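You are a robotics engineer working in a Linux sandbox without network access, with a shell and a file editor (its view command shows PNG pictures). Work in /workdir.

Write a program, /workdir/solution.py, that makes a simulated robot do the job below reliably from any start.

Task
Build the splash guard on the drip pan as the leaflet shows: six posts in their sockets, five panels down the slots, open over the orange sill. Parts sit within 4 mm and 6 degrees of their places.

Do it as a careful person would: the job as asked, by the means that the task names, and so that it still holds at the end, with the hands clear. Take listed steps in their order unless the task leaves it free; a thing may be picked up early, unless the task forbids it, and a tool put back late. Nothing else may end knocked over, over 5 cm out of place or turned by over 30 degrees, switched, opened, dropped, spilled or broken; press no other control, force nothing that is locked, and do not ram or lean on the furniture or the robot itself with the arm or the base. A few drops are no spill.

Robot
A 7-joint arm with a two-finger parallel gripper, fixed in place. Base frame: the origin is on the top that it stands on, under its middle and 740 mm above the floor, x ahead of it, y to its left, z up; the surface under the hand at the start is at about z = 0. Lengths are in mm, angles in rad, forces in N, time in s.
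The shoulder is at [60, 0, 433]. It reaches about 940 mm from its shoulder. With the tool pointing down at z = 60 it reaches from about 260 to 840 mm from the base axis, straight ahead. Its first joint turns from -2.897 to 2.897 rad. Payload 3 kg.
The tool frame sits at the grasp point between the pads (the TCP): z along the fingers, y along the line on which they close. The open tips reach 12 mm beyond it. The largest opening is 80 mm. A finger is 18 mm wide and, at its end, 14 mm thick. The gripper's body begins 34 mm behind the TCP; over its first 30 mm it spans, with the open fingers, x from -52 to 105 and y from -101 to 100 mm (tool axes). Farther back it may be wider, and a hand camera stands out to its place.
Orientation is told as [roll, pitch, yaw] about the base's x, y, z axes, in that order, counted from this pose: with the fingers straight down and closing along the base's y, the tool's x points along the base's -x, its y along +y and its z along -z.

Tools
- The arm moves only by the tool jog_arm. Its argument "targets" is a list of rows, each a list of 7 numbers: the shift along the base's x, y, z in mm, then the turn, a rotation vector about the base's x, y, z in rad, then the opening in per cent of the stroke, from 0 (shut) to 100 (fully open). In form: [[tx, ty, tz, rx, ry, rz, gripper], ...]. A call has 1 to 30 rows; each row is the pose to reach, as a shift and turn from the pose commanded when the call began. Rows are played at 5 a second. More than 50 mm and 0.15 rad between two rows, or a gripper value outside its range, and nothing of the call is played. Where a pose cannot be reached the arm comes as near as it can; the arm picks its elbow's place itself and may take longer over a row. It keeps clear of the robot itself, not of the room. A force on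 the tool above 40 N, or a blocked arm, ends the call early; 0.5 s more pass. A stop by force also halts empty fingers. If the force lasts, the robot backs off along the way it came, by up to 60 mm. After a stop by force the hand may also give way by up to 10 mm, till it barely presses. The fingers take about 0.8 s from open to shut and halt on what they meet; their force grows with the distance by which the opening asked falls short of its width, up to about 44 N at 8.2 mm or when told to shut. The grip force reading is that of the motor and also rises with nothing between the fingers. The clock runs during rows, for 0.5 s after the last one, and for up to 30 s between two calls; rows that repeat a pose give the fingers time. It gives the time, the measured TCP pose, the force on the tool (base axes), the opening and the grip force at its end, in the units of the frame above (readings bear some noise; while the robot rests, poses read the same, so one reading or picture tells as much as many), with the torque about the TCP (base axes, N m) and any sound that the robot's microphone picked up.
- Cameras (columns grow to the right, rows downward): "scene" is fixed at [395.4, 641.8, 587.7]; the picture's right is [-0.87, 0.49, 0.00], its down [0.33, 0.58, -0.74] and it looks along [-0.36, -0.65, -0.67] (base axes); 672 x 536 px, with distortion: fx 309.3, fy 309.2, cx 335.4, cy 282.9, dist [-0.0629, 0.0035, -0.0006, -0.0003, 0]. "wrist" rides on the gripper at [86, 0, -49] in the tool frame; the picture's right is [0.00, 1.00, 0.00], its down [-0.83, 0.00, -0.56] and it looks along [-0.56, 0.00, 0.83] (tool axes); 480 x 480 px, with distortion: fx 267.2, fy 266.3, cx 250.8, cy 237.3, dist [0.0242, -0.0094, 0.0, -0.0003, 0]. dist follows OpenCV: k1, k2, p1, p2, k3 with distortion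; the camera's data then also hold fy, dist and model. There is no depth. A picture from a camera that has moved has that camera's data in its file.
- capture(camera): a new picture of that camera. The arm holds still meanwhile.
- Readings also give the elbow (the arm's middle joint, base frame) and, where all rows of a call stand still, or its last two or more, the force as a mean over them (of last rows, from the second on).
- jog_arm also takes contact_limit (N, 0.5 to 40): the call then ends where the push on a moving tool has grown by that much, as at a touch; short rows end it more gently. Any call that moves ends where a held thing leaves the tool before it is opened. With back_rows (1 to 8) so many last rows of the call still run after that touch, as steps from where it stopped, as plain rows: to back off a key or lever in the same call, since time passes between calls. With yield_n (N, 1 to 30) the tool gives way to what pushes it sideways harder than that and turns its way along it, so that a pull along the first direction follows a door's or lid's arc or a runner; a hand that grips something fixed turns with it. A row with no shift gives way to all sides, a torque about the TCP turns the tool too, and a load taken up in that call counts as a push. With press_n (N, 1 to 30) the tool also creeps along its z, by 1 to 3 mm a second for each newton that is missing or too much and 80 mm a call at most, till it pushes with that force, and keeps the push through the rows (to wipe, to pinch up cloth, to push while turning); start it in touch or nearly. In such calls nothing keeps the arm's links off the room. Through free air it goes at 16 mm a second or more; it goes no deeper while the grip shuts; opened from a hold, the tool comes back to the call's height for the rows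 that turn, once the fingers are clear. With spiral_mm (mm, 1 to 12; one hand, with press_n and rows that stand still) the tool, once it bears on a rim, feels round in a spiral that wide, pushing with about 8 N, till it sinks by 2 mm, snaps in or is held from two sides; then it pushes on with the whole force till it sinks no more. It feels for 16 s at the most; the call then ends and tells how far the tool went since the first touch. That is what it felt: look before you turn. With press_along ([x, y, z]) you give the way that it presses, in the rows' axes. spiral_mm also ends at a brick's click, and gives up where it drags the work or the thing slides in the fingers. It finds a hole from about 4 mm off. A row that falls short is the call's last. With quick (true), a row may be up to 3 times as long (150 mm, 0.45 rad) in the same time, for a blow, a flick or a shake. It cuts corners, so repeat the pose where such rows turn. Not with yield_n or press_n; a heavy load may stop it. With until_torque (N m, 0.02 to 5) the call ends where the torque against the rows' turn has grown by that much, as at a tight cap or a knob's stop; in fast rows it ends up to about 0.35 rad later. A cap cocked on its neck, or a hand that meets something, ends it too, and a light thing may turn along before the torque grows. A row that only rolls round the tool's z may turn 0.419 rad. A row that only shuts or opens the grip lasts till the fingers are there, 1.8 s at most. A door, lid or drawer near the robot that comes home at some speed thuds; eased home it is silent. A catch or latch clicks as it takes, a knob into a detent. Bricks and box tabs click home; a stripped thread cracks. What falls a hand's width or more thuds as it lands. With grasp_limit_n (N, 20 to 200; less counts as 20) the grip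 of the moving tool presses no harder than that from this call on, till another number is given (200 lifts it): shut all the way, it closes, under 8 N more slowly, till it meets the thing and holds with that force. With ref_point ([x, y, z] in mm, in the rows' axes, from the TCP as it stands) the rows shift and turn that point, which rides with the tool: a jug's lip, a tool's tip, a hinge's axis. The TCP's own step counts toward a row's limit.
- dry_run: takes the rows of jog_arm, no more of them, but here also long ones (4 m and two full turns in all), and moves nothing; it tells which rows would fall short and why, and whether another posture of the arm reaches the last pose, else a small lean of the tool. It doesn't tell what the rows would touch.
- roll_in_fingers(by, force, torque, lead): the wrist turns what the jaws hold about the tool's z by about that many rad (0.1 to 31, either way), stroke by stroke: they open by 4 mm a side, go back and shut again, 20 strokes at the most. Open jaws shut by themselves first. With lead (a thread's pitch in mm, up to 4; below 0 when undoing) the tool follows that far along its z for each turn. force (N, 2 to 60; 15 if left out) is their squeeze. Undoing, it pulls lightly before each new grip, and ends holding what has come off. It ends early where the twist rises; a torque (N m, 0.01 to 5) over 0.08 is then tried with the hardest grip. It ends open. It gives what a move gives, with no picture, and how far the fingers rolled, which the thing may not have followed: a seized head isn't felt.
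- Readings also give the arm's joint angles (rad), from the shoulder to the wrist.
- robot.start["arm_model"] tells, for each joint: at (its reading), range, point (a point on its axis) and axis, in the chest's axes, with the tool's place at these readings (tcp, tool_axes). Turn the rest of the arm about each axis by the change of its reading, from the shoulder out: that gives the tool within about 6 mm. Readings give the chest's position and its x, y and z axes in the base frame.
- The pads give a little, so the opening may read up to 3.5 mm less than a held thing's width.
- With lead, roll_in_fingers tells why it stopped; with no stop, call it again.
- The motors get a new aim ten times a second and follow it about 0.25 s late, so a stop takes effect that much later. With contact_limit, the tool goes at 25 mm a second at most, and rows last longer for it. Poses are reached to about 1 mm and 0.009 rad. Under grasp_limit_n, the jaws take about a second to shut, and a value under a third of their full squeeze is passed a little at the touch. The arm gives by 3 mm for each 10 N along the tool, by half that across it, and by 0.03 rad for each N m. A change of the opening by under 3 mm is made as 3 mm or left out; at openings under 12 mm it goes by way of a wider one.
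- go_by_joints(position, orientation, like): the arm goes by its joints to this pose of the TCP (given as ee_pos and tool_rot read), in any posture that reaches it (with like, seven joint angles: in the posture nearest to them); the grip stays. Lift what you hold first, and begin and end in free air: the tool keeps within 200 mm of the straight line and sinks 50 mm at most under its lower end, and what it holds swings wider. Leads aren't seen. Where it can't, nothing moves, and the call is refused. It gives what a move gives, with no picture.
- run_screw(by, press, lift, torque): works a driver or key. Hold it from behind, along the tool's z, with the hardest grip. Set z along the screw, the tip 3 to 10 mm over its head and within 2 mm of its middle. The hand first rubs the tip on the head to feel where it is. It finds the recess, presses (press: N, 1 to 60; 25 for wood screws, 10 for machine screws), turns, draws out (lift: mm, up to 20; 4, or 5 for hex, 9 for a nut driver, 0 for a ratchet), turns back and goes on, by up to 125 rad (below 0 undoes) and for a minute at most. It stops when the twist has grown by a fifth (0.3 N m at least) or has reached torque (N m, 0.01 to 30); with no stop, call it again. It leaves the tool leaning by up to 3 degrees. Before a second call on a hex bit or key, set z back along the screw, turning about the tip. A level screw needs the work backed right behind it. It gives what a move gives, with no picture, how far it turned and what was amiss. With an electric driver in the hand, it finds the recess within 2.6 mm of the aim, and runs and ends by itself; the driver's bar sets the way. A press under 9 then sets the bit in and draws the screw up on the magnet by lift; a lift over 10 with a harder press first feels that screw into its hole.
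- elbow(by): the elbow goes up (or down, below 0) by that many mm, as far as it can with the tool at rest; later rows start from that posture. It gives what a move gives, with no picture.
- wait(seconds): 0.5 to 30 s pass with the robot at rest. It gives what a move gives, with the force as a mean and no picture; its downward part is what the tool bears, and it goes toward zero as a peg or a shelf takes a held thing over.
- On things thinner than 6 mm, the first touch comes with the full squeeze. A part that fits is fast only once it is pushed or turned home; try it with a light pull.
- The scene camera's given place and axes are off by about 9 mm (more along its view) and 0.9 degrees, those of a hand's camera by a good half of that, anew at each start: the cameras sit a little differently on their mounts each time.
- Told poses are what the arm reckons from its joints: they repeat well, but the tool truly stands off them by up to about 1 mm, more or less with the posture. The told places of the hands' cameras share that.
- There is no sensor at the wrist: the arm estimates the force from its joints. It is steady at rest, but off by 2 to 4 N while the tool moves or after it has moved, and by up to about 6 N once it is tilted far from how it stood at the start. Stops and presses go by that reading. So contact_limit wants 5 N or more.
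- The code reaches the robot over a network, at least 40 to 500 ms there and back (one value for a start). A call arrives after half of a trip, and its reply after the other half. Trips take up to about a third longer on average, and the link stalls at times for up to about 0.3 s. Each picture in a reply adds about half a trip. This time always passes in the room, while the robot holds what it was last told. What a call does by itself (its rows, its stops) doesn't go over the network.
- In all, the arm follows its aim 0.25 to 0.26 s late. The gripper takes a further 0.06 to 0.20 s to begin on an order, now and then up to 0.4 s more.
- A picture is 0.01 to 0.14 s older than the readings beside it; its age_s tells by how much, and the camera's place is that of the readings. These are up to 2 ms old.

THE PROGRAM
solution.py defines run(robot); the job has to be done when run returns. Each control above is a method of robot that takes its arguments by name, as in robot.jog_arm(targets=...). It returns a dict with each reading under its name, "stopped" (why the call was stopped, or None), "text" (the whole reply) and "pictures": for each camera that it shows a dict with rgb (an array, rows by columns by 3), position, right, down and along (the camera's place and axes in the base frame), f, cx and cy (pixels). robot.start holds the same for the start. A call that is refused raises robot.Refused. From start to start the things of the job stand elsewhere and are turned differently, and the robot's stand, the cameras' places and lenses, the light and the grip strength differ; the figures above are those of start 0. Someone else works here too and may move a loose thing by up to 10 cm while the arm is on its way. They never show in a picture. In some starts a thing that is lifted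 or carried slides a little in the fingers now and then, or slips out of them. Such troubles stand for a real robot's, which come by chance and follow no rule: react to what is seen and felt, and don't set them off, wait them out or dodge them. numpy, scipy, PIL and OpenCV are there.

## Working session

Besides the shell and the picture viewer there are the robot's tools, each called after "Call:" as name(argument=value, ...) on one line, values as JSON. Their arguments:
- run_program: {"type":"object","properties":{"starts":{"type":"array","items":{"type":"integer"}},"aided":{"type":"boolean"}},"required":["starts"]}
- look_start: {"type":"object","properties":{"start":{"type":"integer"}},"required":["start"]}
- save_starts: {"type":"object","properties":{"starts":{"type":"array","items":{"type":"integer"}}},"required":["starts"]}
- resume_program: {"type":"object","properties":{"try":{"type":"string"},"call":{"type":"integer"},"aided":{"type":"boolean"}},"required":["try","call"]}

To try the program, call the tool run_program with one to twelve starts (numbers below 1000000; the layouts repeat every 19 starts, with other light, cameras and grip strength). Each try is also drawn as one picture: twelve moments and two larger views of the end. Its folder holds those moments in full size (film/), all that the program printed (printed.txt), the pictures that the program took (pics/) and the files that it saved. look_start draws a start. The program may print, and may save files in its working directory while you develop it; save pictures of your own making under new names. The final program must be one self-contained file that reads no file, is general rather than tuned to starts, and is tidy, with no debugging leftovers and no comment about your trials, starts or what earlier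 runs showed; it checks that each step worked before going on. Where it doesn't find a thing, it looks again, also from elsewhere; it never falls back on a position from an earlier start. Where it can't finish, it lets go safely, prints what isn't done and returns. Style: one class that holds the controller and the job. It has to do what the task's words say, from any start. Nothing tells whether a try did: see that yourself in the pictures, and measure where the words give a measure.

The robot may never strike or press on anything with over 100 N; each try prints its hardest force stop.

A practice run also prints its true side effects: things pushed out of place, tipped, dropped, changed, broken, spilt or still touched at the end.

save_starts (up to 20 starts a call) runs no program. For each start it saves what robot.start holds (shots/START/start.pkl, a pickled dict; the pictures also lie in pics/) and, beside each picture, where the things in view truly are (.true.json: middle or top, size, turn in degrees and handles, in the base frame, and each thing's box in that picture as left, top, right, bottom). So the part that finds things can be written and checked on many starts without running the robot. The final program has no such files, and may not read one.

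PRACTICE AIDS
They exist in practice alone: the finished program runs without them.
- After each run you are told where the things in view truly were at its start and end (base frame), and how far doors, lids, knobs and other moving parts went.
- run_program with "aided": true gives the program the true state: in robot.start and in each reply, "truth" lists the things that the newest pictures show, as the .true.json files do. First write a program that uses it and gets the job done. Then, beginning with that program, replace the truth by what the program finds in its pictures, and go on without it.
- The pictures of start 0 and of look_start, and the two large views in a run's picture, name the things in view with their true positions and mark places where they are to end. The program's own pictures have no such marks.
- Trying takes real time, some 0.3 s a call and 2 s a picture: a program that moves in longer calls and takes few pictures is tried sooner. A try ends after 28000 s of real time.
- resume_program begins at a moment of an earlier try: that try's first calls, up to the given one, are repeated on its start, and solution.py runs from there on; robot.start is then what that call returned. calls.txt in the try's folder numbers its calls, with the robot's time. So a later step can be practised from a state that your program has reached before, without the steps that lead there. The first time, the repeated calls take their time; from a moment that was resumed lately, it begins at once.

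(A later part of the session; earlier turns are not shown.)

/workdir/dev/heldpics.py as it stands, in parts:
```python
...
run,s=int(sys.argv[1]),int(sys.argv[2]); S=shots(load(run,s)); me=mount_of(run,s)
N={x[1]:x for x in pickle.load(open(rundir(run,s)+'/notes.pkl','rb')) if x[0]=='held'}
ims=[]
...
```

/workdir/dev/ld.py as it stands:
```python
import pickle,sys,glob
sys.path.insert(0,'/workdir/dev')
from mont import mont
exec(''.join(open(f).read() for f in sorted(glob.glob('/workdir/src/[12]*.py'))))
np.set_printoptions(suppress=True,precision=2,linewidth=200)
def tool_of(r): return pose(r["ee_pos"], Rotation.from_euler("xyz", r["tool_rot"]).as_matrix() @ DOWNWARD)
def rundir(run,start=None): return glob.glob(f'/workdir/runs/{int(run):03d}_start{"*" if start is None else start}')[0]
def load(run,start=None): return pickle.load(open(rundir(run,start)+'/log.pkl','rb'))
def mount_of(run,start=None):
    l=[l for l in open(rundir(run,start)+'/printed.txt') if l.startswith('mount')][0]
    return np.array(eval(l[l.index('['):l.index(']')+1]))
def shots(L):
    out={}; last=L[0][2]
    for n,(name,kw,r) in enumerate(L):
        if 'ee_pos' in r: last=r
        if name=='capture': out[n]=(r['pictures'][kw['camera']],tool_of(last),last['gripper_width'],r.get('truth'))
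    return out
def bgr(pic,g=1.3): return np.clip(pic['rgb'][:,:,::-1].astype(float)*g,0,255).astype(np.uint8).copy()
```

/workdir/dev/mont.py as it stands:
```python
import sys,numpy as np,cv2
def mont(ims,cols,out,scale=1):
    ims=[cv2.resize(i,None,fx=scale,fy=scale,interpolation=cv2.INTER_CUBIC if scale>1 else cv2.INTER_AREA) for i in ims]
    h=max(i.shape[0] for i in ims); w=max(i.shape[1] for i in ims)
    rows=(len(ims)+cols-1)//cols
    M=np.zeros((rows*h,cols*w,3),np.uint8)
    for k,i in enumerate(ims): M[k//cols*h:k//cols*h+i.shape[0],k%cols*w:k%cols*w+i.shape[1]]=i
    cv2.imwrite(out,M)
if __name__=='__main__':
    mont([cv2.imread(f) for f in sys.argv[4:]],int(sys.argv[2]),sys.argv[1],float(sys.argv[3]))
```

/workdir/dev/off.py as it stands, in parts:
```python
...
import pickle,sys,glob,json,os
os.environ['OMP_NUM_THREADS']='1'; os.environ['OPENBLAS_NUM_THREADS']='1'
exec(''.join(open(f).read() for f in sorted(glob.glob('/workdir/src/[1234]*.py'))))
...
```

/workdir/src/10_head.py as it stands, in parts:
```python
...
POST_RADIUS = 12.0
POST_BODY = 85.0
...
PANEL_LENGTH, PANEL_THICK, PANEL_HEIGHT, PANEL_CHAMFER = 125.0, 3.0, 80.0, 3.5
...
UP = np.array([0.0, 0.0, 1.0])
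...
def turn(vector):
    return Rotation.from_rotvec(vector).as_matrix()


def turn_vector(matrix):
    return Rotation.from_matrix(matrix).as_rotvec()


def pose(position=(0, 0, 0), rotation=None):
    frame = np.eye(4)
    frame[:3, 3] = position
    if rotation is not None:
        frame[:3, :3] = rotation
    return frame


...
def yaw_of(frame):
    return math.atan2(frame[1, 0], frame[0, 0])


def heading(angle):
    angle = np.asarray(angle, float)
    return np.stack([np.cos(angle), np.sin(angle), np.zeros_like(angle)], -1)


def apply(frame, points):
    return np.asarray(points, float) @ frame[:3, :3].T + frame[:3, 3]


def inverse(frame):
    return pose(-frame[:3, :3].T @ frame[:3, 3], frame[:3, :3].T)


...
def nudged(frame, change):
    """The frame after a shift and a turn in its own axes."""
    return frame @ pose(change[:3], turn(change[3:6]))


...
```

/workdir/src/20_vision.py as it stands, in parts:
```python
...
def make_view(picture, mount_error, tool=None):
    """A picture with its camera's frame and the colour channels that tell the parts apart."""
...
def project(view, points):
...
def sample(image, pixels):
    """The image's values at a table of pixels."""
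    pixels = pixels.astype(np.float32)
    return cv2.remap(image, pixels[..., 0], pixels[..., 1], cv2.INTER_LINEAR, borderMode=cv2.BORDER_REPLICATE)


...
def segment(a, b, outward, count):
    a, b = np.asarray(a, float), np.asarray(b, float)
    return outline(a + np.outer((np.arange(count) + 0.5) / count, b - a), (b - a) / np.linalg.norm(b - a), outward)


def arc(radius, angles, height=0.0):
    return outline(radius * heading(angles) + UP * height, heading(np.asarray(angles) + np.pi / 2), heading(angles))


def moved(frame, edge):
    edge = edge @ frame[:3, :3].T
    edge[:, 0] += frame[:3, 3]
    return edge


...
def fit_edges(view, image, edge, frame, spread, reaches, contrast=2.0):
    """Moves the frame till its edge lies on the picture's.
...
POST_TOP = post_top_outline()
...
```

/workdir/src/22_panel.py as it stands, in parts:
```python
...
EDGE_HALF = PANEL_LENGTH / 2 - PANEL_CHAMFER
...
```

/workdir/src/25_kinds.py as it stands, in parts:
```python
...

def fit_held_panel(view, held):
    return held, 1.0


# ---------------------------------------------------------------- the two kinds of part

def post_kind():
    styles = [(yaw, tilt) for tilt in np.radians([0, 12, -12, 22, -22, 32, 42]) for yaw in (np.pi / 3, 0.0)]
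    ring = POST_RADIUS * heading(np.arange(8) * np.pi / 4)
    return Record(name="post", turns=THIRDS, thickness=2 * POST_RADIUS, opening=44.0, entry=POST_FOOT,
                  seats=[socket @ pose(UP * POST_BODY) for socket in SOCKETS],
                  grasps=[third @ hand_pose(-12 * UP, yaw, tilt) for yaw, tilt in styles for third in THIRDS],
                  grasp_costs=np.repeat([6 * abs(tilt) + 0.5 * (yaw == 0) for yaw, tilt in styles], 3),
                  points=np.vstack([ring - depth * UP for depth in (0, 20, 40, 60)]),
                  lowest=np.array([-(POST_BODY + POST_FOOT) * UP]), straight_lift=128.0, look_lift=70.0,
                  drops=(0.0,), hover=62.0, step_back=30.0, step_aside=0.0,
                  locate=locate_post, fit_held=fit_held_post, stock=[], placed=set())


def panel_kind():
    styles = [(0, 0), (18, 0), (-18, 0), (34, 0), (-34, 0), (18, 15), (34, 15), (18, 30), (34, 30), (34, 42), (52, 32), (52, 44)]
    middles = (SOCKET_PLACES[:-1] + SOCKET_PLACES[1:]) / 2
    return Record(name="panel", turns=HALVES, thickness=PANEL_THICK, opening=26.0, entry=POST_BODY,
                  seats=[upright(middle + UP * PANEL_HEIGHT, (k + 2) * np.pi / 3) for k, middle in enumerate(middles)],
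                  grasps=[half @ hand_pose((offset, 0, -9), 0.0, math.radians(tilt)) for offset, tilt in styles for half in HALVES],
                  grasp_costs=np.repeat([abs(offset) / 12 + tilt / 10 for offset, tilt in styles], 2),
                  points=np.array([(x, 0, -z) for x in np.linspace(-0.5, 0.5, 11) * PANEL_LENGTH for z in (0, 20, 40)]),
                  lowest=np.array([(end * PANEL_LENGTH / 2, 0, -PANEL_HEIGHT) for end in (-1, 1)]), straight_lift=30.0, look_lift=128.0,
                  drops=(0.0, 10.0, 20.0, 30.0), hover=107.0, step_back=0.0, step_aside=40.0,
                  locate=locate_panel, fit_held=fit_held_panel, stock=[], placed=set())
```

View /tmp/m.png

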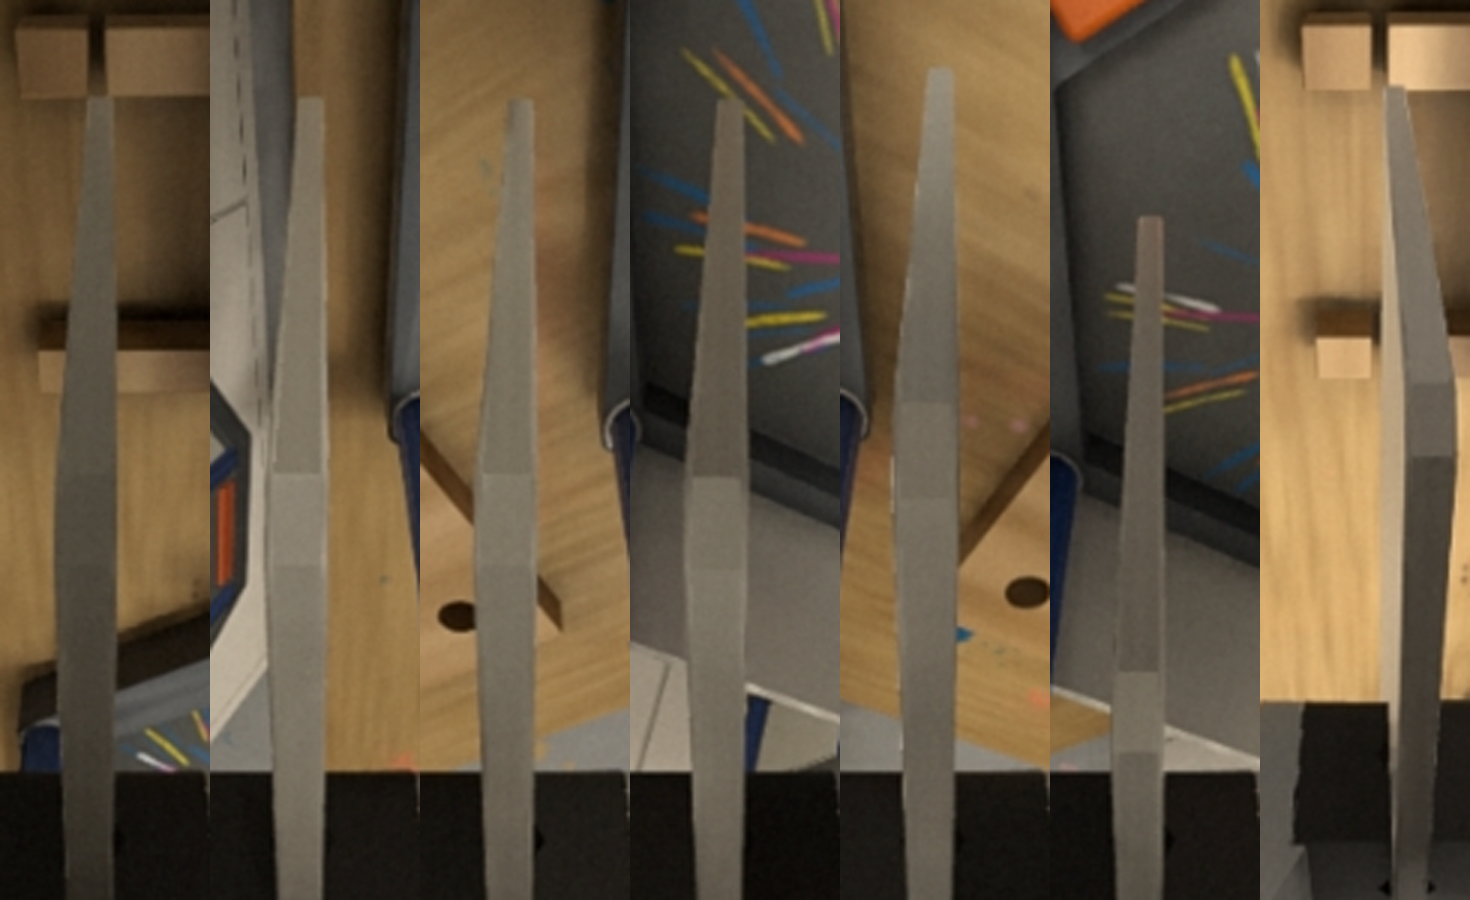

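```bash
cd /workdir && grep -e fit_held_panel -e 'lower' -e locate_panel -e '== panel' runs/009_start11/printed.txt | tail -32; python3 - <<'EOF'
exec(open('/workdir/dev/ld.py').read())
for run,st,ns in ((9,11,(146,150,164,169,183,187,201,206,220,224)),(9,14,(135,))):
    S=shots(load(run,st))
    for n in ns:
        pic,tool,w,T=S[n]
        for t in T:
            if 'panel' in t['name'] and t['centre'][2]>100: print(n,apply(inverse(tool),t['centre']),t.get('yaw'),t.get('tilt'),t['size'],round(np.degrees(yaw_of(tool)),1))
print(t)
EOF
```

```text
lower@113 short 2.8 F [0.8, -0.9, 1.6] stop
lower@132 short 1.6 F [1.2, -1.4, 6.4] free
locate_panel@141 [0.5, -0.8, 0.0] [0.0, -0.0, 0.1]
fit_held_panel@146 top [0.0, 0.0, 0.0] low [0.0, 0.0, 0.0] share 1.00 tilt -0 x 0
fit_held_panel@150 top [0.0, 0.0, 0.0] low [0.0, 0.0, 0.0] share 1.00 tilt -0 x 0
lower@152 short 2.3 F [1.8, -0.3, 0.8] stop
locate_panel@155 [1.2, -0.0, -0.0] [-0.0, -0.0, -0.3]
install@155 == panel 2 r=550
locate_panel@159 [1.3, -0.6, 0.0] [0.0, -0.0, 0.2]
fit_held_panel@164 top [0.0, 0.0, 0.0] low [0.0, 0.0, 0.0] share 1.00 tilt 0 x 0
fit_held_panel@169 top [0.0, 0.0, 0.0] low [0.0, 0.0, 0.0] share 1.00 tilt 0 x 0
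lower@171 short 2.4 F [1.0, -2.5, 5.4] free
locate_panel@174 [0.5, -0.2, -0.0] [-0.0, -0.0, -0.3]
install@174 == panel 3 r=593
locate_panel@178 [1.2, -0.8, -0.0] [0.0, 0.0, 0.0]
fit_held_panel@183 top [0.0, 0.0, 0.0] low [0.0, 0.0, 0.0] share 1.00 tilt 0 x -0
fit_held_panel@187 top [0.0, 0.0, 0.0] low [0.0, 0.0, 0.0] share 1.00 tilt 0 x -0
lower@189 short 2.1 F [1.2, -0.2, 0.9] stop
locate_panel@192 [1.2, -0.0, 0.0] [-0.0, -0.0, -0.3]
install@192 == panel 1 r=439
locate_panel@196 [-1.0, 0.2, 0.0] [-0.0, 0.0, 0.0]
fit_held_panel@201 top [0.0, 0.0, 0.0] low [0.0, 0.0, 0.0] share 1.00 tilt -0 x 0
fit_held_panel@206 top [0.0, 0.0, 0.0] low [0.0, 0.0, 0.0] share 1.00 tilt -0 x 0
lower@208 short 2.3 F [0.6, -2.1, 6.4] free
locate_panel@211 [-0.2, 0.1, 0.0] [0.0, 0.0, -0.3]
install@211 == panel 4 r=536
locate_panel@215 [-1.0, 0.0, 0.0] [-0.0, 0.0, -0.0]
fit_held_panel@220 top [0.0, 0.0, 0.0] low [0.0, 0.0, 0.0] share 1.00 tilt 0 x -18
fit_held_panel@224 top [0.0, 0.0, 0.0] low [0.0, 0.0, 0.0] share 1.00 tilt 0 x -18
lower@226 short 2.3 F [0.5, -0.4, 2.1] stop
locate_panel@229 [1.2, 0.0, 0.0] [-0.0, -0.0, -0.4]
install@229 == panel 0 r=361
146 [-3.26 -0.47 31.81] -136.0 0 [125.0, 3.0, 80.0] -135.5
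150 [-3.68 -0.58 30.9 ] -136.0 0 [125.0, 3.0, 80.0] -135.7
164 [-3.6  -0.04 31.09] -136.0 0 [125.0, 3.0, 80.0] -135.4
169 [-2.45 -0.35 30.59] -76.0 0 [125.0, 3.0, 80.0] -75.5
183 [-3.46 -0.04 30.79] -136.0 0 [125.0, 3.0, 80.0] -135.3
187 [-3.47 -0.48 30.5 ] 165.0 1 [125.0, 3.0, 80.0] 164.9
201 [ 0.14  0.15 31.5 ] -136.0 0 [125.0, 3.0, 80.0] 44.3
206 [-0.58 -0.44 31.1 ] -16.0 0 [125.0, 3.0, 80.0] 164.1
220 [-17.76  -0.14  31.44] -136.0 0 [125.0, 3.0, 80.0] 44.3
224 [-18.02  -0.13  31.15] -76.0 0 [125.0, 3.0, 80.0] 104.5
135 [-1.91 -0.42 30.7 ] -135.0 0 [125.0, 3.0, 80.0] -134.8
{'name': 'splash guard kit board', 'centre': [458.0, 13.0, 14.0], 'size': [880.0, 320.0, 28.0], 'yaw': -135.0, 'tilt': 0, 'foot_top_z': [0.0, 28.0]}
```

```bash
cd /workdir && cp src/21_held.py dev/old_21_held.py && git init -q . 2>/dev/null; cat > src/23_held.py <<'EOF'
# ---------------------------------------------------------------- a part in the fingers
# An outline here is a list of edges that count equally, however many samples each has.

def post_silhouette(eye):
    """A post's outline as seen from above and aside: its flanks, the near rim of its shoulder and its top."""
    facing = math.atan2(eye[1], eye[0])
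    grazing = math.acos(min(POST_RADIUS / np.hypot(*eye[:2]), 1.0))
    flanks = [segment(POST_RADIUS * heading(angle) - 28 * UP, POST_RADIUS * heading(angle) - (POST_BODY - 2) * UP,
                      heading(angle), 14) for angle in (facing - grazing, facing + grazing)]
    angles = facing + np.linspace(-1.15, 1.15, 25)
    shoulder = arc(POST_RADIUS, angles[np.abs((angles + np.pi / 3) % (2 * np.pi / 3) - np.pi / 3) > 0.36], -POST_BODY)
    return [np.concatenate(flanks), shoulder, POST_TOP[::2]]


def panel_silhouette(eye):
    """A panel's narrow faces as seen from beyond one end: their long edges, and the three corners across them."""
    end, side = math.copysign(1.0, eye[0]), np.array([0.0, PANEL_THICK / 2, 0.0])
    foot = np.array([end * PANEL_LENGTH / 2, 0, PANEL_CHAMFER - PANEL_HEIGHT])
    neck = np.array([end * PANEL_LENGTH / 2, 0, -PANEL_CHAMFER])
    crown = np.array([end * EDGE_HALF, 0, 0])
    runs = [(foot, foot + 20 * UP, 6), (foot + 20 * UP, neck, 8), (crown, crown * 0.75, 5)]
    sides = [np.concatenate([segment(a + way * side, b + way * side, way * side / side[1], count) for a, b, count in runs])
             for way in (-1, 1)]
    corners = [segment(corner - 0.6 * side, corner + 0.6 * side, (end, 0, 0), 3) for corner in (foot, neck, crown)]
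    return sides + [corners[0], np.concatenate(corners[1:])]


def best_slide(view, edge, weights, contrast):
    """The tool's frame after the slide between the pads that lays the edge (in tool axes) best on the picture's."""
    image = np.log(cv2.GaussianBlur(view.rgb, (0, 0), 0.8) + 15)
    spread = np.array([4, 0.6, 5, 0.004, 0.13, 0.004])
    random = np.random.default_rng(0)
    kept = np.zeros((1, 6))
    for width, count, reach in ((1.0, 9000, 3.0), (0.25, 4000, 2.5), (0.1, 2000, 2.0), (0.04, 1000, 1.5)):
        scatter = width * random.normal(size=(count, 6)) * random.uniform(0.2, 1.3, (count, 1))
        trials = np.vstack([kept, kept[random.integers(len(kept), size=count)] + scatter])
        spins = view.tool[:3, :3] @ turn(trials[:, 3:] * spread[3:])
        shifts = apply(view.tool, trials[:, :3] * spread[:3])
        on, along = (project(view, points @ spins.transpose(0, 2, 1) + shifts[:, None])
                     for points in (edge[:, 0], edge[:, 0] + 0.1 * edge[:, 1]))
        across = reach * (along - on)[..., ::-1] * (1, -1) / (np.linalg.norm(along - on, axis=2, keepdims=True) + 1e-9)
        steps = np.linalg.norm(sample(image, on - across) - sample(image, on + across), axis=2)
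        marks = steps / (steps + contrast) @ weights - 0.015 * np.linalg.norm(trials, axis=1)
        kept = trials[np.argsort(-marks)[:50]]
    return nudged(view.tool, kept[0] * spread)


def fit_held(view, held, silhouette, contrast):
    """A part's frame in the tool's after it may have slid, and the share of its outline that shows there."""
    def outline_in_tool():
        edges = silhouette(apply(inverse(view.tool @ held), view.frame[:3, 3]))
        return moved(held, np.concatenate(edges)), np.concatenate([np.full(len(e), 1 / len(e) / len(edges)) for e in edges])

    held = inverse(view.tool) @ best_slide(view, *outline_in_tool(), contrast) @ held
    edge, weights = outline_in_tool()
    frame, borne = fit_edges(view, view.rgb, edge, view.tool, (1.5, 1, 1.5, 0.01, 0.02, 0.004), (2.5, 1.5), 1.2)
    return inverse(view.tool) @ frame @ held, borne @ weights


EOF
rm src/21_held.py
cat > /tmp/t_held.py <<'EOF'
import os; os.environ['OMP_NUM_THREADS']='1'; os.environ['OPENBLAS_NUM_THREADS']='1'
exec(open('/workdir/dev/ld.py').read().replace("'/workdir/src/[12]*.py'","'/workdir/src/[12]*.py'"))
import time
from multiprocessing import Pool
want=sys.argv[1]; NP=int(sys.argv[2]); runs=[tuple(map(int,a.split(':'))) for a in sys.argv[3:]]
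jobs=[]
for run,st in runs:
    L=load(run,st); S=shots(L); m=mount_of(run,st)
    for note in pickle.load(open(rundir(run,st)+'/notes.pkl','rb')):
        if note[0]=='held':
            pic,tool,w,T=S[note[1]]
            if (w>15)==(want=='post'): jobs.append((run,st,note[1],pic,tool,T,m,note[2]))
def f(j):
    run,st,n,pic,tool,T,m,h=j
    view=make_view(pic,m,tool); sil,c,mid,low=(post_silhouette,0.5,-51,-102) if want=='post' else (panel_silhouette,0.15,-40,-80)
    t=time.process_time(); fr,sh=fit_held(view,h,sil,c); t=time.process_time()-t
    cs=[np.array(x['centre']) for x in (T or []) if want in x['name']]
    tr=''
    if cs:
        c0=min(cs,key=lambda p:np.linalg.norm(p-tool[:3,3])); tr=apply(inverse(tool@fr),c0)-(0,0,mid); tr=(fr[:3,:3]@tr).round(1)
    rng=np.random.default_rng(n); errs=[]
    for k in range(NP):
        p=pose(rng.uniform(-1,1,3)*(6,0,8),turn([0,rng.uniform(-.25,.25),0]))
        f2,s2=fit_held(view,p@h,sil,c); e=apply(f2,(0,0,low))-apply(fr,(0,0,low)); errs.append(f'{e[0]:.1f}/{e[2]:.0f}({s2:.1f})')
    d=fr@inverse(h)
    return f'{st:2d} {n:3d} tilt {np.degrees(np.arctan2(h[0,2],-h[2,2])):3.0f} d {(fr[:3,3]-h[:3,3]).round(1)} rot {np.degrees(turn_vector(d[:3,:3])).round(1)} sh {sh:.2f} truth {tr} | '+' '.join(errs)+f' {t:.1f}s'
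with Pool(2) as p: print('\n'.join(p.map(f,jobs)))
EOF
python3 - <<'EOF'
s=open('/workdir/src/25_kinds.py').read()
s=s.replace('''def fit_held_panel(view, held):
    return held, 1.0


''','')
s=s.replace("fit_held=fit_held_post","silhouette=post_silhouette, contrast=0.5").replace("fit_held=fit_held_panel","silhouette=panel_silhouette, contrast=0.15")
s=s.replace(" straight_lift=128.0, look_lift=70.0,","").replace(" straight_lift=30.0, look_lift=128.0,","")
open('/workdir/src/25_kinds.py','w').write(s)
EOF
python3 /tmp/t_held.py panel 4 9:11 9:14
```

```text
11 146 tilt  -0 d [-5.8 -0.7  3.1] rot [-0.2  9.5  0.2] sh 0.75 truth [-4.5  0.3 -1.8] | -4.6/1(0.8) -4.6/1(0.8) 0.4/4(0.7) 0.1/2(0.7) 0.2s
11 150 tilt  -0 d [-1.5 -0.1 -1.6] rot [ 0.3  7.8 -0. ] sh 0.61 truth [-8.  -0.   1.8] | -12.5/3(0.9) -14.0/6(0.8) 0.1/1(0.6) 4.7/-0(0.4) 0.2s
11 164 tilt   0 d [-1.6 -0.7 -2.4] rot [-0.1  7.3  0.1] sh 0.72 truth [-7.2  0.6  2.9] | 0.0/0(0.7) 0.2/3(0.7) 0.0/0(0.7) 0.2/2(0.7) 0.2s
11 169 tilt   0 d [ 7.2 -0.6  1.3] rot [ 0.3 19.6  0.3] sh 0.45 truth [-23.2   0.5   0.7] | -7.7/1(0.5) -38.4/10(0.9) -38.4/10(0.9) -8.1/2(0.3) 0.2s
11 183 tilt   0 d [-3.5 -0.9  2.9] rot [-0.3 10.7 -0.4] sh 0.59 truth [-7.   0.6 -2.3] | -5.9/14(0.9) -6.1/15(0.9) -13.8/1(0.8) -3.7/8(0.9) 0.1s
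11 187 tilt   0 d [-4.9 -0.9 -1.7] rot [-0.3  5.6 -0.4] sh 0.45 truth [-2.1  0.3  1.5] | -0.1/0(0.4) 0.7/-2(0.4) -4.5/3(0.8) 0.8/-7(0.6) 0.1s
11 201 tilt  -0 d [1.2 1.5 0.9] rot [ 0.4 -0.6  0.6] sh 0.85 truth [-0.9 -1.1 -0.4] | 0.2/-1(0.8) 4.7/-9(0.7) 0.0/-0(0.8) -0.4/3(0.8) 0.1s
11 206 tilt  -0 d [0.1 1.5 2.2] rot [0.  0.2 0.5] sh 0.90 truth [-1.1 -1.9 -2.1] | -0.5/4(0.9) -0.0/0(0.9) 30.8/-4(0.5) 0.0/-0(0.9) 0.2s
11 220 tilt   0 d [-2.4  0.9  4.3] rot [0.2 1.3 0.4] sh 0.87 truth [ 1.4 -1.1 -3.6] | -0.1/1(0.9) -0.5/3(0.9) 1.1/-5(0.9) 0.5/-2(0.9) 0.2s
11 224 tilt   0 d [-4.5  0.9  6.6] rot [-0.2  2.5  0.3] sh 0.97 truth [ 2.4 -1.3 -6.2] | -0.0/0(1.0) 1.8/-9(0.9) -0.1/1(0.9) 0.0/-0(1.0) 0.2s
14 135 tilt  -0 d [-2.8  0.4  1.5] rot [ 0.1  0.2 -0. ] sh 0.85 truth [ 0.4 -0.8 -1.7] | 7.9/12(0.8) -0.5/3(0.8) 5.5/3(0.9) -0.5/3(0.8) 0.2s
```

```bash
cd /workdir && cat > /tmp/v2.py <<'EOF'
exec(open('/workdir/dev/ld.py').read())
out=[]
for run,st,ns in ((9,11,(146,150,169,187,206,224)),(9,14,(135,))):
    S=shots(load(run,st)); m=mount_of(run,st)
    for n in ns:
        pic,tool,w,T=S[n]; v=make_view(pic,m,tool)
        c=min((np.array(t['centre']) for t in T if 'panel' in t['name']),key=lambda p:np.linalg.norm(p-tool[:3,3]))
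        x=apply(inverse(tool),c)[0]
        held=pose((x,0,-9),np.diag([1.,-1,-1]))
        eye=apply(inverse(tool@held),v.frame[:3,3])
        edges=panel_silhouette(eye)
        im=cv2.resize(bgr(pic,1.2)[100:400,215:285],None,fx=3,fy=3,interpolation=cv2.INTER_CUBIC)
        for p in project(v,apply(tool@held,np.concatenate(edges)[:,0])): cv2.circle(im,(int((p[0]-215+.5)*3),int((p[1]-100+.5)*3)),1,(0,0,255),-1)
        out.append(im)
        # measured rows along the centre line
        col=int(round(project(v,apply(tool@held,edges[3][:,0]))[:,0].mean()))
        prof=np.log(v.rgb[:,col-2:col+3].mean(1)+15); g=np.linalg.norm(ndimage.gaussian_filter1d(prof,1,axis=0,order=1),axis=1)
        pk=[i for i in range(100,350) if g[i]>g[i-1] and g[i]>=g[i+1] and g[i]>0.012]
        print(n,round(x,1),eye,'model rows',project(v,apply(tool@held,[edges[2][1,0],edges[3][1,0],edges[3][4,0]]))[:,1],[(i,round(float(g[i]),3)) for i in pk])
cv2.imwrite('/tmp/m.png',np.hstack(out))
EOF
python3 /tmp/v2.py
```

```text
146 -3.3 [86.77 -3.11 25.56] model rows [134.61 262.86 298.79] [(101, 0.156), (105, 0.356), (109, 0.287), (132, 0.112), (137, 0.041), (142, 0.023), (146, 0.025), (150, 0.012), (157, 0.012), (162, 0.017), (169, 0.012), (177, 0.012), (188, 0.013), (191, 0.016), (200, 0.24), (204, 0.125), (211, 0.062), (216, 0.538), (222, 0.016), (230, 0.083), (233, 0.014), (239, 0.02), (247, 0.017), (250, 0.02), (276, 0.013), (286, 0.017), (301, 0.016), (311, 0.025), (320, 0.399), (324, 0.239), (328, 0.077), (332, 0.039), (339, 0.419), (342, 0.454), (345, 0.065)]
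150 -3.7 [87.21 -2.93 25.79] model rows [135.3  263.81 299.34] [(105, 0.02), (109, 0.019), (124, 0.014), (129, 0.031), (133, 0.013), (135, 0.015), (138, 0.013), (146, 0.016), (153, 0.034), (158, 0.024), (162, 0.015), (166, 0.015), (179, 0.015), (183, 0.031), (198, 0.017), (219, 0.042), (229, 0.017), (232, 0.019), (238, 0.048), (242, 0.064), (248, 0.014), (251, 0.015), (254, 0.015), (258, 0.013), (266, 0.013), (326, 0.08)]
169 -2.5 [85.69 -2.73 25.96] model rows [130.59 254.52 290.48] [(108, 0.022), (123, 0.016), (126, 0.013), (129, 0.029), (133, 0.022), (138, 0.039), (155, 0.013), (165, 0.015), (178, 0.027), (188, 0.025), (192, 0.023), (200, 0.022), (208, 0.022), (213, 0.022), (217, 0.029), (222, 0.013), (226, 0.017), (229, 0.015), (234, 0.028), (239, 0.021), (248, 0.028), (252, 0.02), (261, 0.075), (268, 0.029), (273, 0.168), (286, 0.026), (301, 0.414), (310, 0.451), (323, 0.059), (327, 0.021), (330, 0.04), (334, 0.027), (340, 0.019), (342, 0.013), (346, 0.031), (349, 0.022)]
187 -3.5 [87.02 -2.86 25.88] model rows [135.19 262.81 298.34] [(111, 0.014), (116, 0.078), (119, 0.067), (131, 0.012), (147, 0.021), (160, 0.128), (164, 0.127), (173, 0.111), (177, 0.111), (181, 0.258), (184, 0.268), (190, 0.012), (194, 0.026), (200, 0.045), (203, 0.06), (211, 0.024), (214, 0.019), (219, 0.024), (222, 0.025), (227, 0.041), (232, 0.188), (241, 0.254), (253, 0.17), (260, 0.047), (264, 0.027), (273, 0.02), (277, 0.017), (281, 0.021), (286, 0.014), (319, 0.151), (325, 0.014), (331, 0.013), (344, 0.014)]
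206 -0.6 [84.25 -2.97 25.99] model rows [127.02 246.7  283.25] [(126, 0.026), (130, 0.013), (148, 0.034), (152, 0.019), (162, 0.013), (165, 0.024), (176, 0.033), (179, 0.033), (186, 0.022), (190, 0.022), (194, 0.021), (199, 0.028), (207, 0.037), (211, 0.029), (217, 0.036), (220, 0.026), (223, 0.014), (232, 0.054), (237, 0.036), (244, 0.042), (252, 0.081), (256, 0.031), (262, 0.043), (266, 0.035), (270, 0.021), (275, 0.022), (282, 0.019), (289, 0.02), (298, 0.043), (301, 0.032), (303, 0.044), (306, 0.048), (312, 0.038), (318, 0.024), (326, 0.027), (328, 0.023), (331, 0.015), (338, 0.109)]
224 -18.0 [101.16  -3.11  25.72] model rows [173.15 327.56 358.5 ] [(108, 0.233), (116, 0.077), (120, 0.036), (124, 0.064), (144, 0.014), (148, 0.027), (152, 0.015), (155, 0.015), (157, 0.014), (164, 0.023), (174, 0.019), (181, 0.014), (189, 0.024), (197, 0.147), (200, 0.163), (203, 0.073), (205, 0.083), (214, 0.012), (220, 0.092), (224, 0.113), (229, 0.026), (235, 0.019), (241, 0.063), (246, 0.173), (252, 0.038), (257, 0.203), (263, 0.04), (268, 0.217), (273, 0.075), (277, 0.019), (280, 0.02), (285, 0.013), (294, 0.028), (301, 0.014), (303, 0.016), (324, 0.017), (334, 0.2), (337, 0.183), (344, 0.079)]
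135 -1.9 [86.66  3.18 36.  ] model rows [128.22 223.9  252.21] [(100, 0.218), (104, 0.498), (108, 0.581), (130, 0.345), (134, 0.024), (138, 0.017), (149, 0.017), (153, 0.012), (166, 0.018), (169, 0.02), (172, 0.018), (227, 0.08), (252, 0.156), (256, 0.014), (259, 0.016), (264, 0.014), (332, 0.016), (339, 0.016)]
```

View /tmp/m.png

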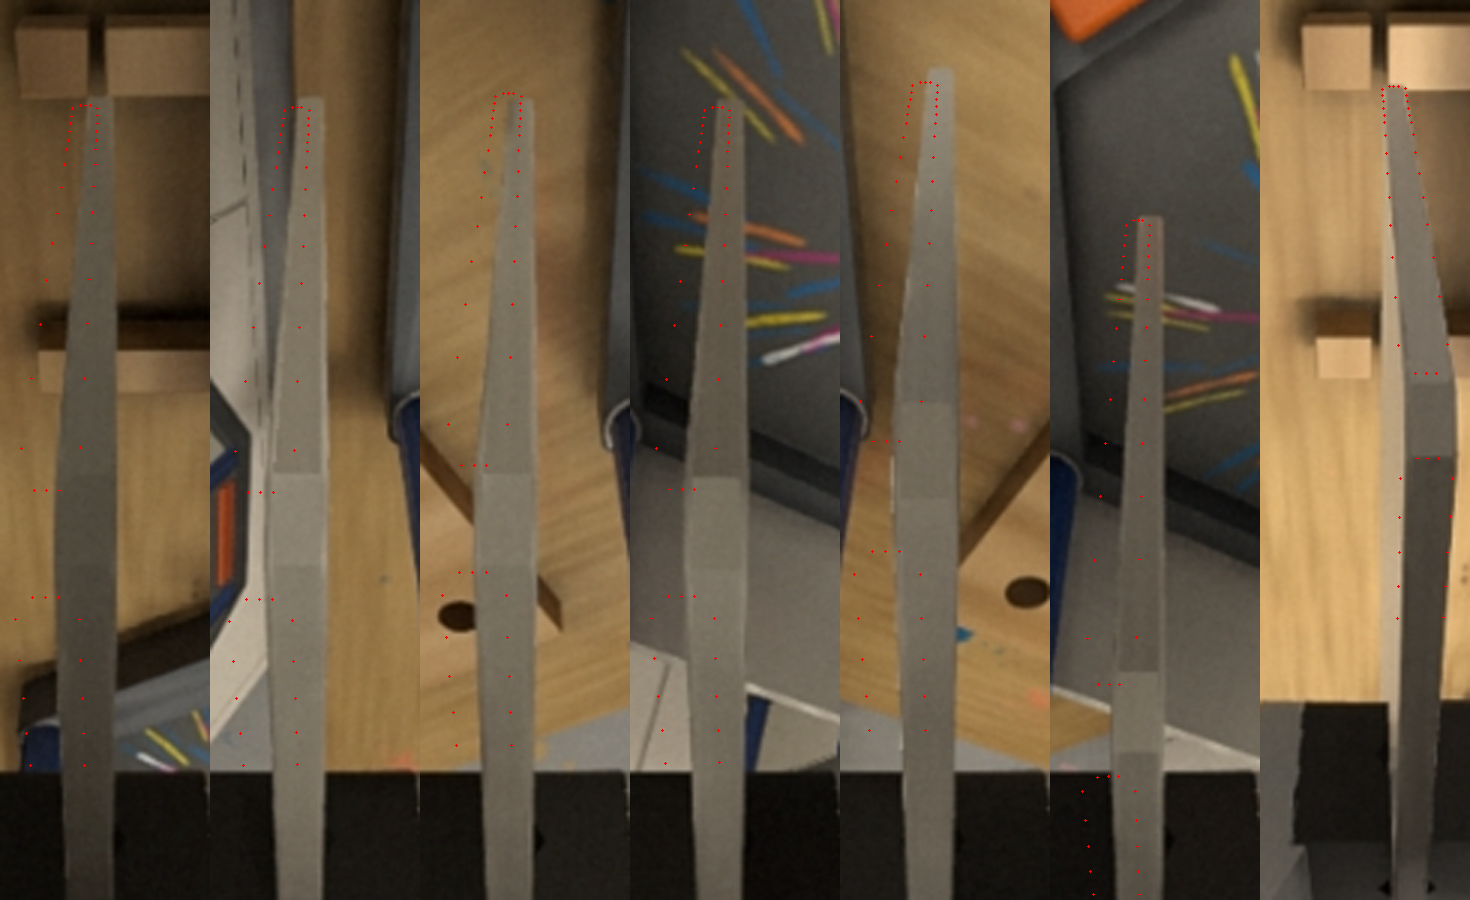

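```bash
cd /workdir && grep mount runs/00[6-9]*/printed.txt | cut -c1-200; cat dev/ba.py; python3 - <<'EOF'
exec(open('/workdir/dev/ld.py').read())
for run,st in ((9,11),(9,14),(9,2)):
    L=load(run,st); S=shots(L); m=mount_of(run,st); n=list(S)[0]; pic,tool,w,T=S[n]
    v=make_view(pic,m,tool); a=inverse(tool)@v.told; b=inverse(tool)@v.frame
    print(st,a[:3,3],b[:3,3],np.degrees(turn_vector(b[:3,:3]@a[:3,:3].T)))
    for n in list(S)[:6]:
        pic,tool,w,T=S[n]; v=make_view(pic,m,tool); a2=inverse(tool)@v.told; print('   ',n,a2[:3,3],np.degrees(turn_vector(a2[:3,:3]@a[:3,:3].T)))
EOF
```

```text
runs/007_start11/printed.txt:mount [ 0.868 -3.82  11.302 -0.002  0.003 -0.005] [529.09  84.29  34.  ] 165.1956935414483
runs/008_start14/printed.txt:mount [-4.4285, 0.4396, 2.0223, -0.0035, 0.0003, 0.0039] [383.26  72.92  34.  ] -114.20456872046813
runs/008_start7/printed.txt:mount [-0.7314, -2.6883, 0.0883, -0.0048, -0.0054, 0.0116] [ 401.39 -184.63   34.  ] -62.73574757389724
runs/009_start11/printed.txt:mount [2.3352, -5.4457, 12.8861, -0.0035, -0.0048, 0.0028] [529.06  84.23  32.  ] 164.63535999153547
runs/009_start14/printed.txt:mount [-3.7223, -0.5395, 3.9852, -0.0022, -0.0021, 0.0059] [383.22  72.74  32.  ] -114.3631618309388
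runs/009_start2/printed.txt:mount [1.9688, 3.8474, -7.4715, -0.0095, -0.0075, 0.0022] [360.16 -56.57  32.  ] -118.92158677557866
# python3 dev/ba.py run start : bundle fit of the mount on all post tops (in holder) + discs before first insertion; pan truth along the run
exec(open('/workdir/dev/ld.py').read())
run,s=int(sys.argv[1]),int(sys.argv[2])
L=load(run,s); S=shots(L); me=mount_of(run,s)
l=[l for l in open(rundir(run,s)+'/printed.txt') if l.startswith('mount')][0]
w=l[l.index(']')+1:].replace('[','').replace(']','').split(); pan=upright([float(x) for x in w[:3]],np.radians(float(w[3])))
tr=lambda T,k:[t for t in T or [] if k in t['name']]
P=[np.r_[t['centre'][:2],111] for n in list(S)[:7] for t in tr(S[n][3],'post')]; P=[np.array(p) for p in {tuple(p) for p in P}]
print('pan truth',sorted({(tuple(t['centre']),t['yaw']) if 'yaw' in t else tuple(t['centre']) for n in S for t in tr(S[n][3],'pan')if 'panel' not in t['name']}), 'mine',pan[:3,3])
obs=[]; dobs=[]; first_insert=[n for n,x in enumerate(L) if x[1].get('contact_limit')==8][0]
for n,(pic,tool,w,T) in S.items():
    if pic['rgb'].shape[1]!=480: continue
    v=make_view(pic,me,tool)
    for j,p in enumerate(P):
        if not in_picture(v,project(v,p),25) or np.linalg.norm(v.frame[:3,3]-p)>330: continue
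        sp=spot_post_tops(v,p,6,1)
        if sp and sp[0][1]>0.7:
            f,sh=fit_post_top(v,sp[0][0])
            if sh>0.7: obs.append((v,j,project(v,f[:3,3]),n))
    if n<first_insert:
        for k in range(6):
            f=locate_disc(v,pan@SOCKETS[k],6)
            if f is not None: dobs.append((v,k,project(v,f[:3,3]),n))
def res(x):
    out=[]
    for v,j,px,n in obs:
        v.frame=nudged(v.told,x[:6]); out.append(project(v,np.r_[P[j][:2]+x[6+2*j:8+2*j],111])-px)
    pn=upright(pan[:3,3]+x[18:21],yaw_of(pan)+x[21])
    for v,k,px,n in dobs:
        v.frame=nudged(v.told,x[:6]); out.append(project(v,apply(pn,SOCKET_PLACES[k]*(1+x[22]/135)))-px)
    return np.r_[np.concatenate(out),x*1e-3]
r=least_squares(res,np.r_[me,np.zeros(18)],loss='soft_l1',f_scale=.5); x=r.x
print(len(obs),len(dobs),'mount',x[:3],x[3:6]*1e3,'was',me[:3],me[3:]*1e3,'\n  rimz',(32+x[20]).round(2),'radius',(135+x[22]).round(2),'rms',r.fun.std().round(2),'posts',x[6:18])
11 [ 86.47   0.67 -48.55] [ 83.71   3.03 -34.85] [ 0.14 -0.2   0.29]
    2 [ 86.47   0.67 -48.55] [0. 0. 0.]
    4 [ 86.08   0.76 -48.42] [ 0.14 -0.08  0.05]
    6 [ 86.19   0.79 -48.73] [ 0.23 -0.01  0.09]
    8 [ 86.13   0.72 -48.58] [0.19 0.07 0.12]
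    10 [ 86.45   0.47 -48.71] [0.37 0.06 0.04]
    12 [ 86.3    0.74 -48.7 ] [0.24 0.04 0.07]
14 [ 86.1    0.98 -48.71] [ 84.31  -2.76 -45.14] [-0.09 -0.13  0.35]
    2 [ 86.1    0.98 -48.71] [0. 0. 0.]
    4 [ 86.24   1.04 -48.76] [-0.55 -0.27  0.1 ]
    6 [ 86.12   1.18 -48.49] [-0.64 -0.4   0.27]
    8 [ 86.32   0.92 -48.88] [-0.52 -0.39  0.18]
    10 [ 85.82   1.24 -48.71] [-0.51 -0.37  0.13]
    12 [ 86.5   1.1 -48.7] [-0.56 -0.37  0.11]
2 [ 85.92   0.45 -48.67] [ 86.93   2.4  -57.02] [ 0.28 -0.54  0.35]
    2 [ 85.92   0.45 -48.67] [0. 0. 0.]
    4 [ 86.32   0.79 -48.45] [ 0.1  -0.11  0.1 ]
    6 [ 86.23   0.91 -48.38] [ 0.32 -0.14  0.14]
    8 [ 86.43   0.63 -48.38] [ 0.23 -0.02  0.12]
    10 [ 86.38   0.81 -48.23] [ 0.31 -0.01 -0.03]
    12 [ 86.16   0.99 -48.48] [ 0.35 -0.14 -0.01]
```

```bash
cd /workdir && python3 - <<'EOF'
exec(open('/workdir/dev/ld.py').read())
np.set_printoptions(precision=5)
for run,st in ((9,11),(9,14),(9,2)):
    L=load(run,st); S=shots(L)
    p0=L[0][2]['pictures']['wrist']; print({k:v for k,v in p0.items() if k!='rgb'})
    v=make_view(p0,np.zeros(6)); a=inverse(tool_of(L[0][2]))@v.told; print(st,a[:3,3],a[:3,:3].ravel())
    D=[]
    for n in S:
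        pic,tool,w,T=S[n]
        if pic['rgb'].shape[1]!=480: continue
        v=make_view(pic,np.zeros(6),tool); d=inverse(tool)@v.told@inverse(a)
        D.append(np.r_[n,L[n-1][0]=='go_by_joints',d[:3,3],np.degrees(turn_vector(d[:3,:3]))])
    D=np.array(D)
    for g in (0,1): print(g,D[D[:,1]==g,2:].mean(0).round(2),D[D[:,1]==g,2:].std(0).round(2),np.abs(D[D[:,1]==g,2:]).max(0).round(2))
print(L[2][2].keys(), L[2][2]['text'])
EOF
```

```text
{'position': array([ 351. , -210.6,  305.8]), 'right': array([-0.005 ,  1.    , -0.0006]), 'down': array([0.8272, 0.0045, 0.5618]), 'along': array([ 0.5618,  0.0024, -0.8272]), 'f': 267.2, 'cx': 250.8, 'cy': 237.3, 'fy': 266.3, 'dist': array([ 0.0242, -0.0094,  0.    , -0.0003,  0.    ]), 'model': 'radial', 'age_s': 0.088}
11 [ 86.29742   0.63389 -48.80137] [ 0.00004 -0.82725 -0.56183  1.      -0.00077  0.0012  -0.00143 -0.56183  0.82725]
0 [-0.07 -0.11  0.14  0.05 -0.02  0.05] [0.15 0.13 0.16 0.07 0.07 0.03] [0.52 0.51 0.58 0.24 0.15 0.11]
1 [-0.1  -0.1   0.1   0.09 -0.05  0.08] [0.16 0.17 0.17 0.11 0.08 0.03] [0.37 0.52 0.41 0.31 0.18 0.14]
{'position': array([ 353.8, -202.7,  314.1]), 'right': array([-0.0014,  1.    ,  0.0004]), 'down': array([0.8275, 0.001 , 0.5615]), 'along': array([ 0.5615,  0.0012, -0.8275]), 'f': 267.2, 'cx': 250.8, 'cy': 237.3, 'fy': 266.3, 'dist': array([ 0.0242, -0.0094,  0.    , -0.0003,  0.    ]), 'model': 'radial', 'age_s': 0.09}
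14 [ 86.2       0.6486  -48.59938] [ 0.00145 -0.82748 -0.56149  1.       0.00153  0.00033  0.00058 -0.56149  0.82748]
0 [ 0.03  0.01 -0.13 -0.07 -0.05  0.06] [0.16 0.16 0.21 0.06 0.07 0.04] [0.36 0.43 0.56 0.16 0.16 0.12]
1 [-0.03  0.27 -0.13 -0.04 -0.03  0.09] [0.21 0.19 0.22 0.2  0.13 0.08] [0.47 0.52 0.47 0.44 0.26 0.23]
{'position': array([ 227.7, -292.1,  333.9]), 'right': array([-0.0006,  1.    ,  0.0006]), 'down': array([0.8274, 0.0001, 0.5617]), 'along': array([ 0.5617,  0.0009, -0.8274]), 'f': 267.2, 'cx': 250.8, 'cy': 237.3, 'fy': 266.3, 'dist': array([ 0.0242, -0.0094,  0.    , -0.0003,  0.    ]), 'model': 'radial', 'age_s': 0.032}
2 [ 86.29743   0.6     -48.6275 ] [ 0.0006  -0.82623 -0.56333  1.       0.00013  0.00087 -0.00064 -0.56333  0.82623]
0 [-0.09 -0.08  0.03  0.04  0.02  0.05] [0.2  0.17 0.15 0.09 0.05 0.04] [0.47 0.45 0.3  0.17 0.09 0.14]
1 [ 0.04 -0.    0.34  0.11  0.1   0.06] [0.18 0.14 0.15 0.1  0.07 0.06] [0.32 0.29 0.58 0.22 0.19 0.17]
dict_keys(['stopped', 'text', 'taken', 'truth', 'pictures']) taken
```

```bash
cd /workdir && cat > /tmp/v3.py <<'EOF'
exec(open('/workdir/dev/ld.py').read())
out=[]
for run,st,ns in ((9,11,(2,6)),(9,14,(4,)),(9,2,(6,))):
    S=shots(load(run,st)); m=mount_of(run,st)
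    for n in ns:
        pic,tool,w,T=S[n]; v=make_view(pic,m,tool)
        g=(255*(pic['rgb'][:,:,::-1]/255.)**0.55).astype(np.uint8)
        im=cv2.resize(g[300:480,40:460],None,fx=2,fy=2,interpolation=cv2.INTER_CUBIC)
        for p in project(v,apply(tool,[(x,s*y,z) for x in (9,-9) for y in (40,54) for s in (1,-1) for z in (12,0,-12)])): cv2.circle(im,(int((p[0]-40+.5)*2),int((p[1]-300+.5)*2)),2,(0,0,255),-1)
        out.append(im)
cv2.imwrite('/tmp/m.png',np.vstack([np.hstack(out[:2]),np.hstack(out[2:])]))
EOF
python3 /tmp/v3.py
```

```text
(no output)
```

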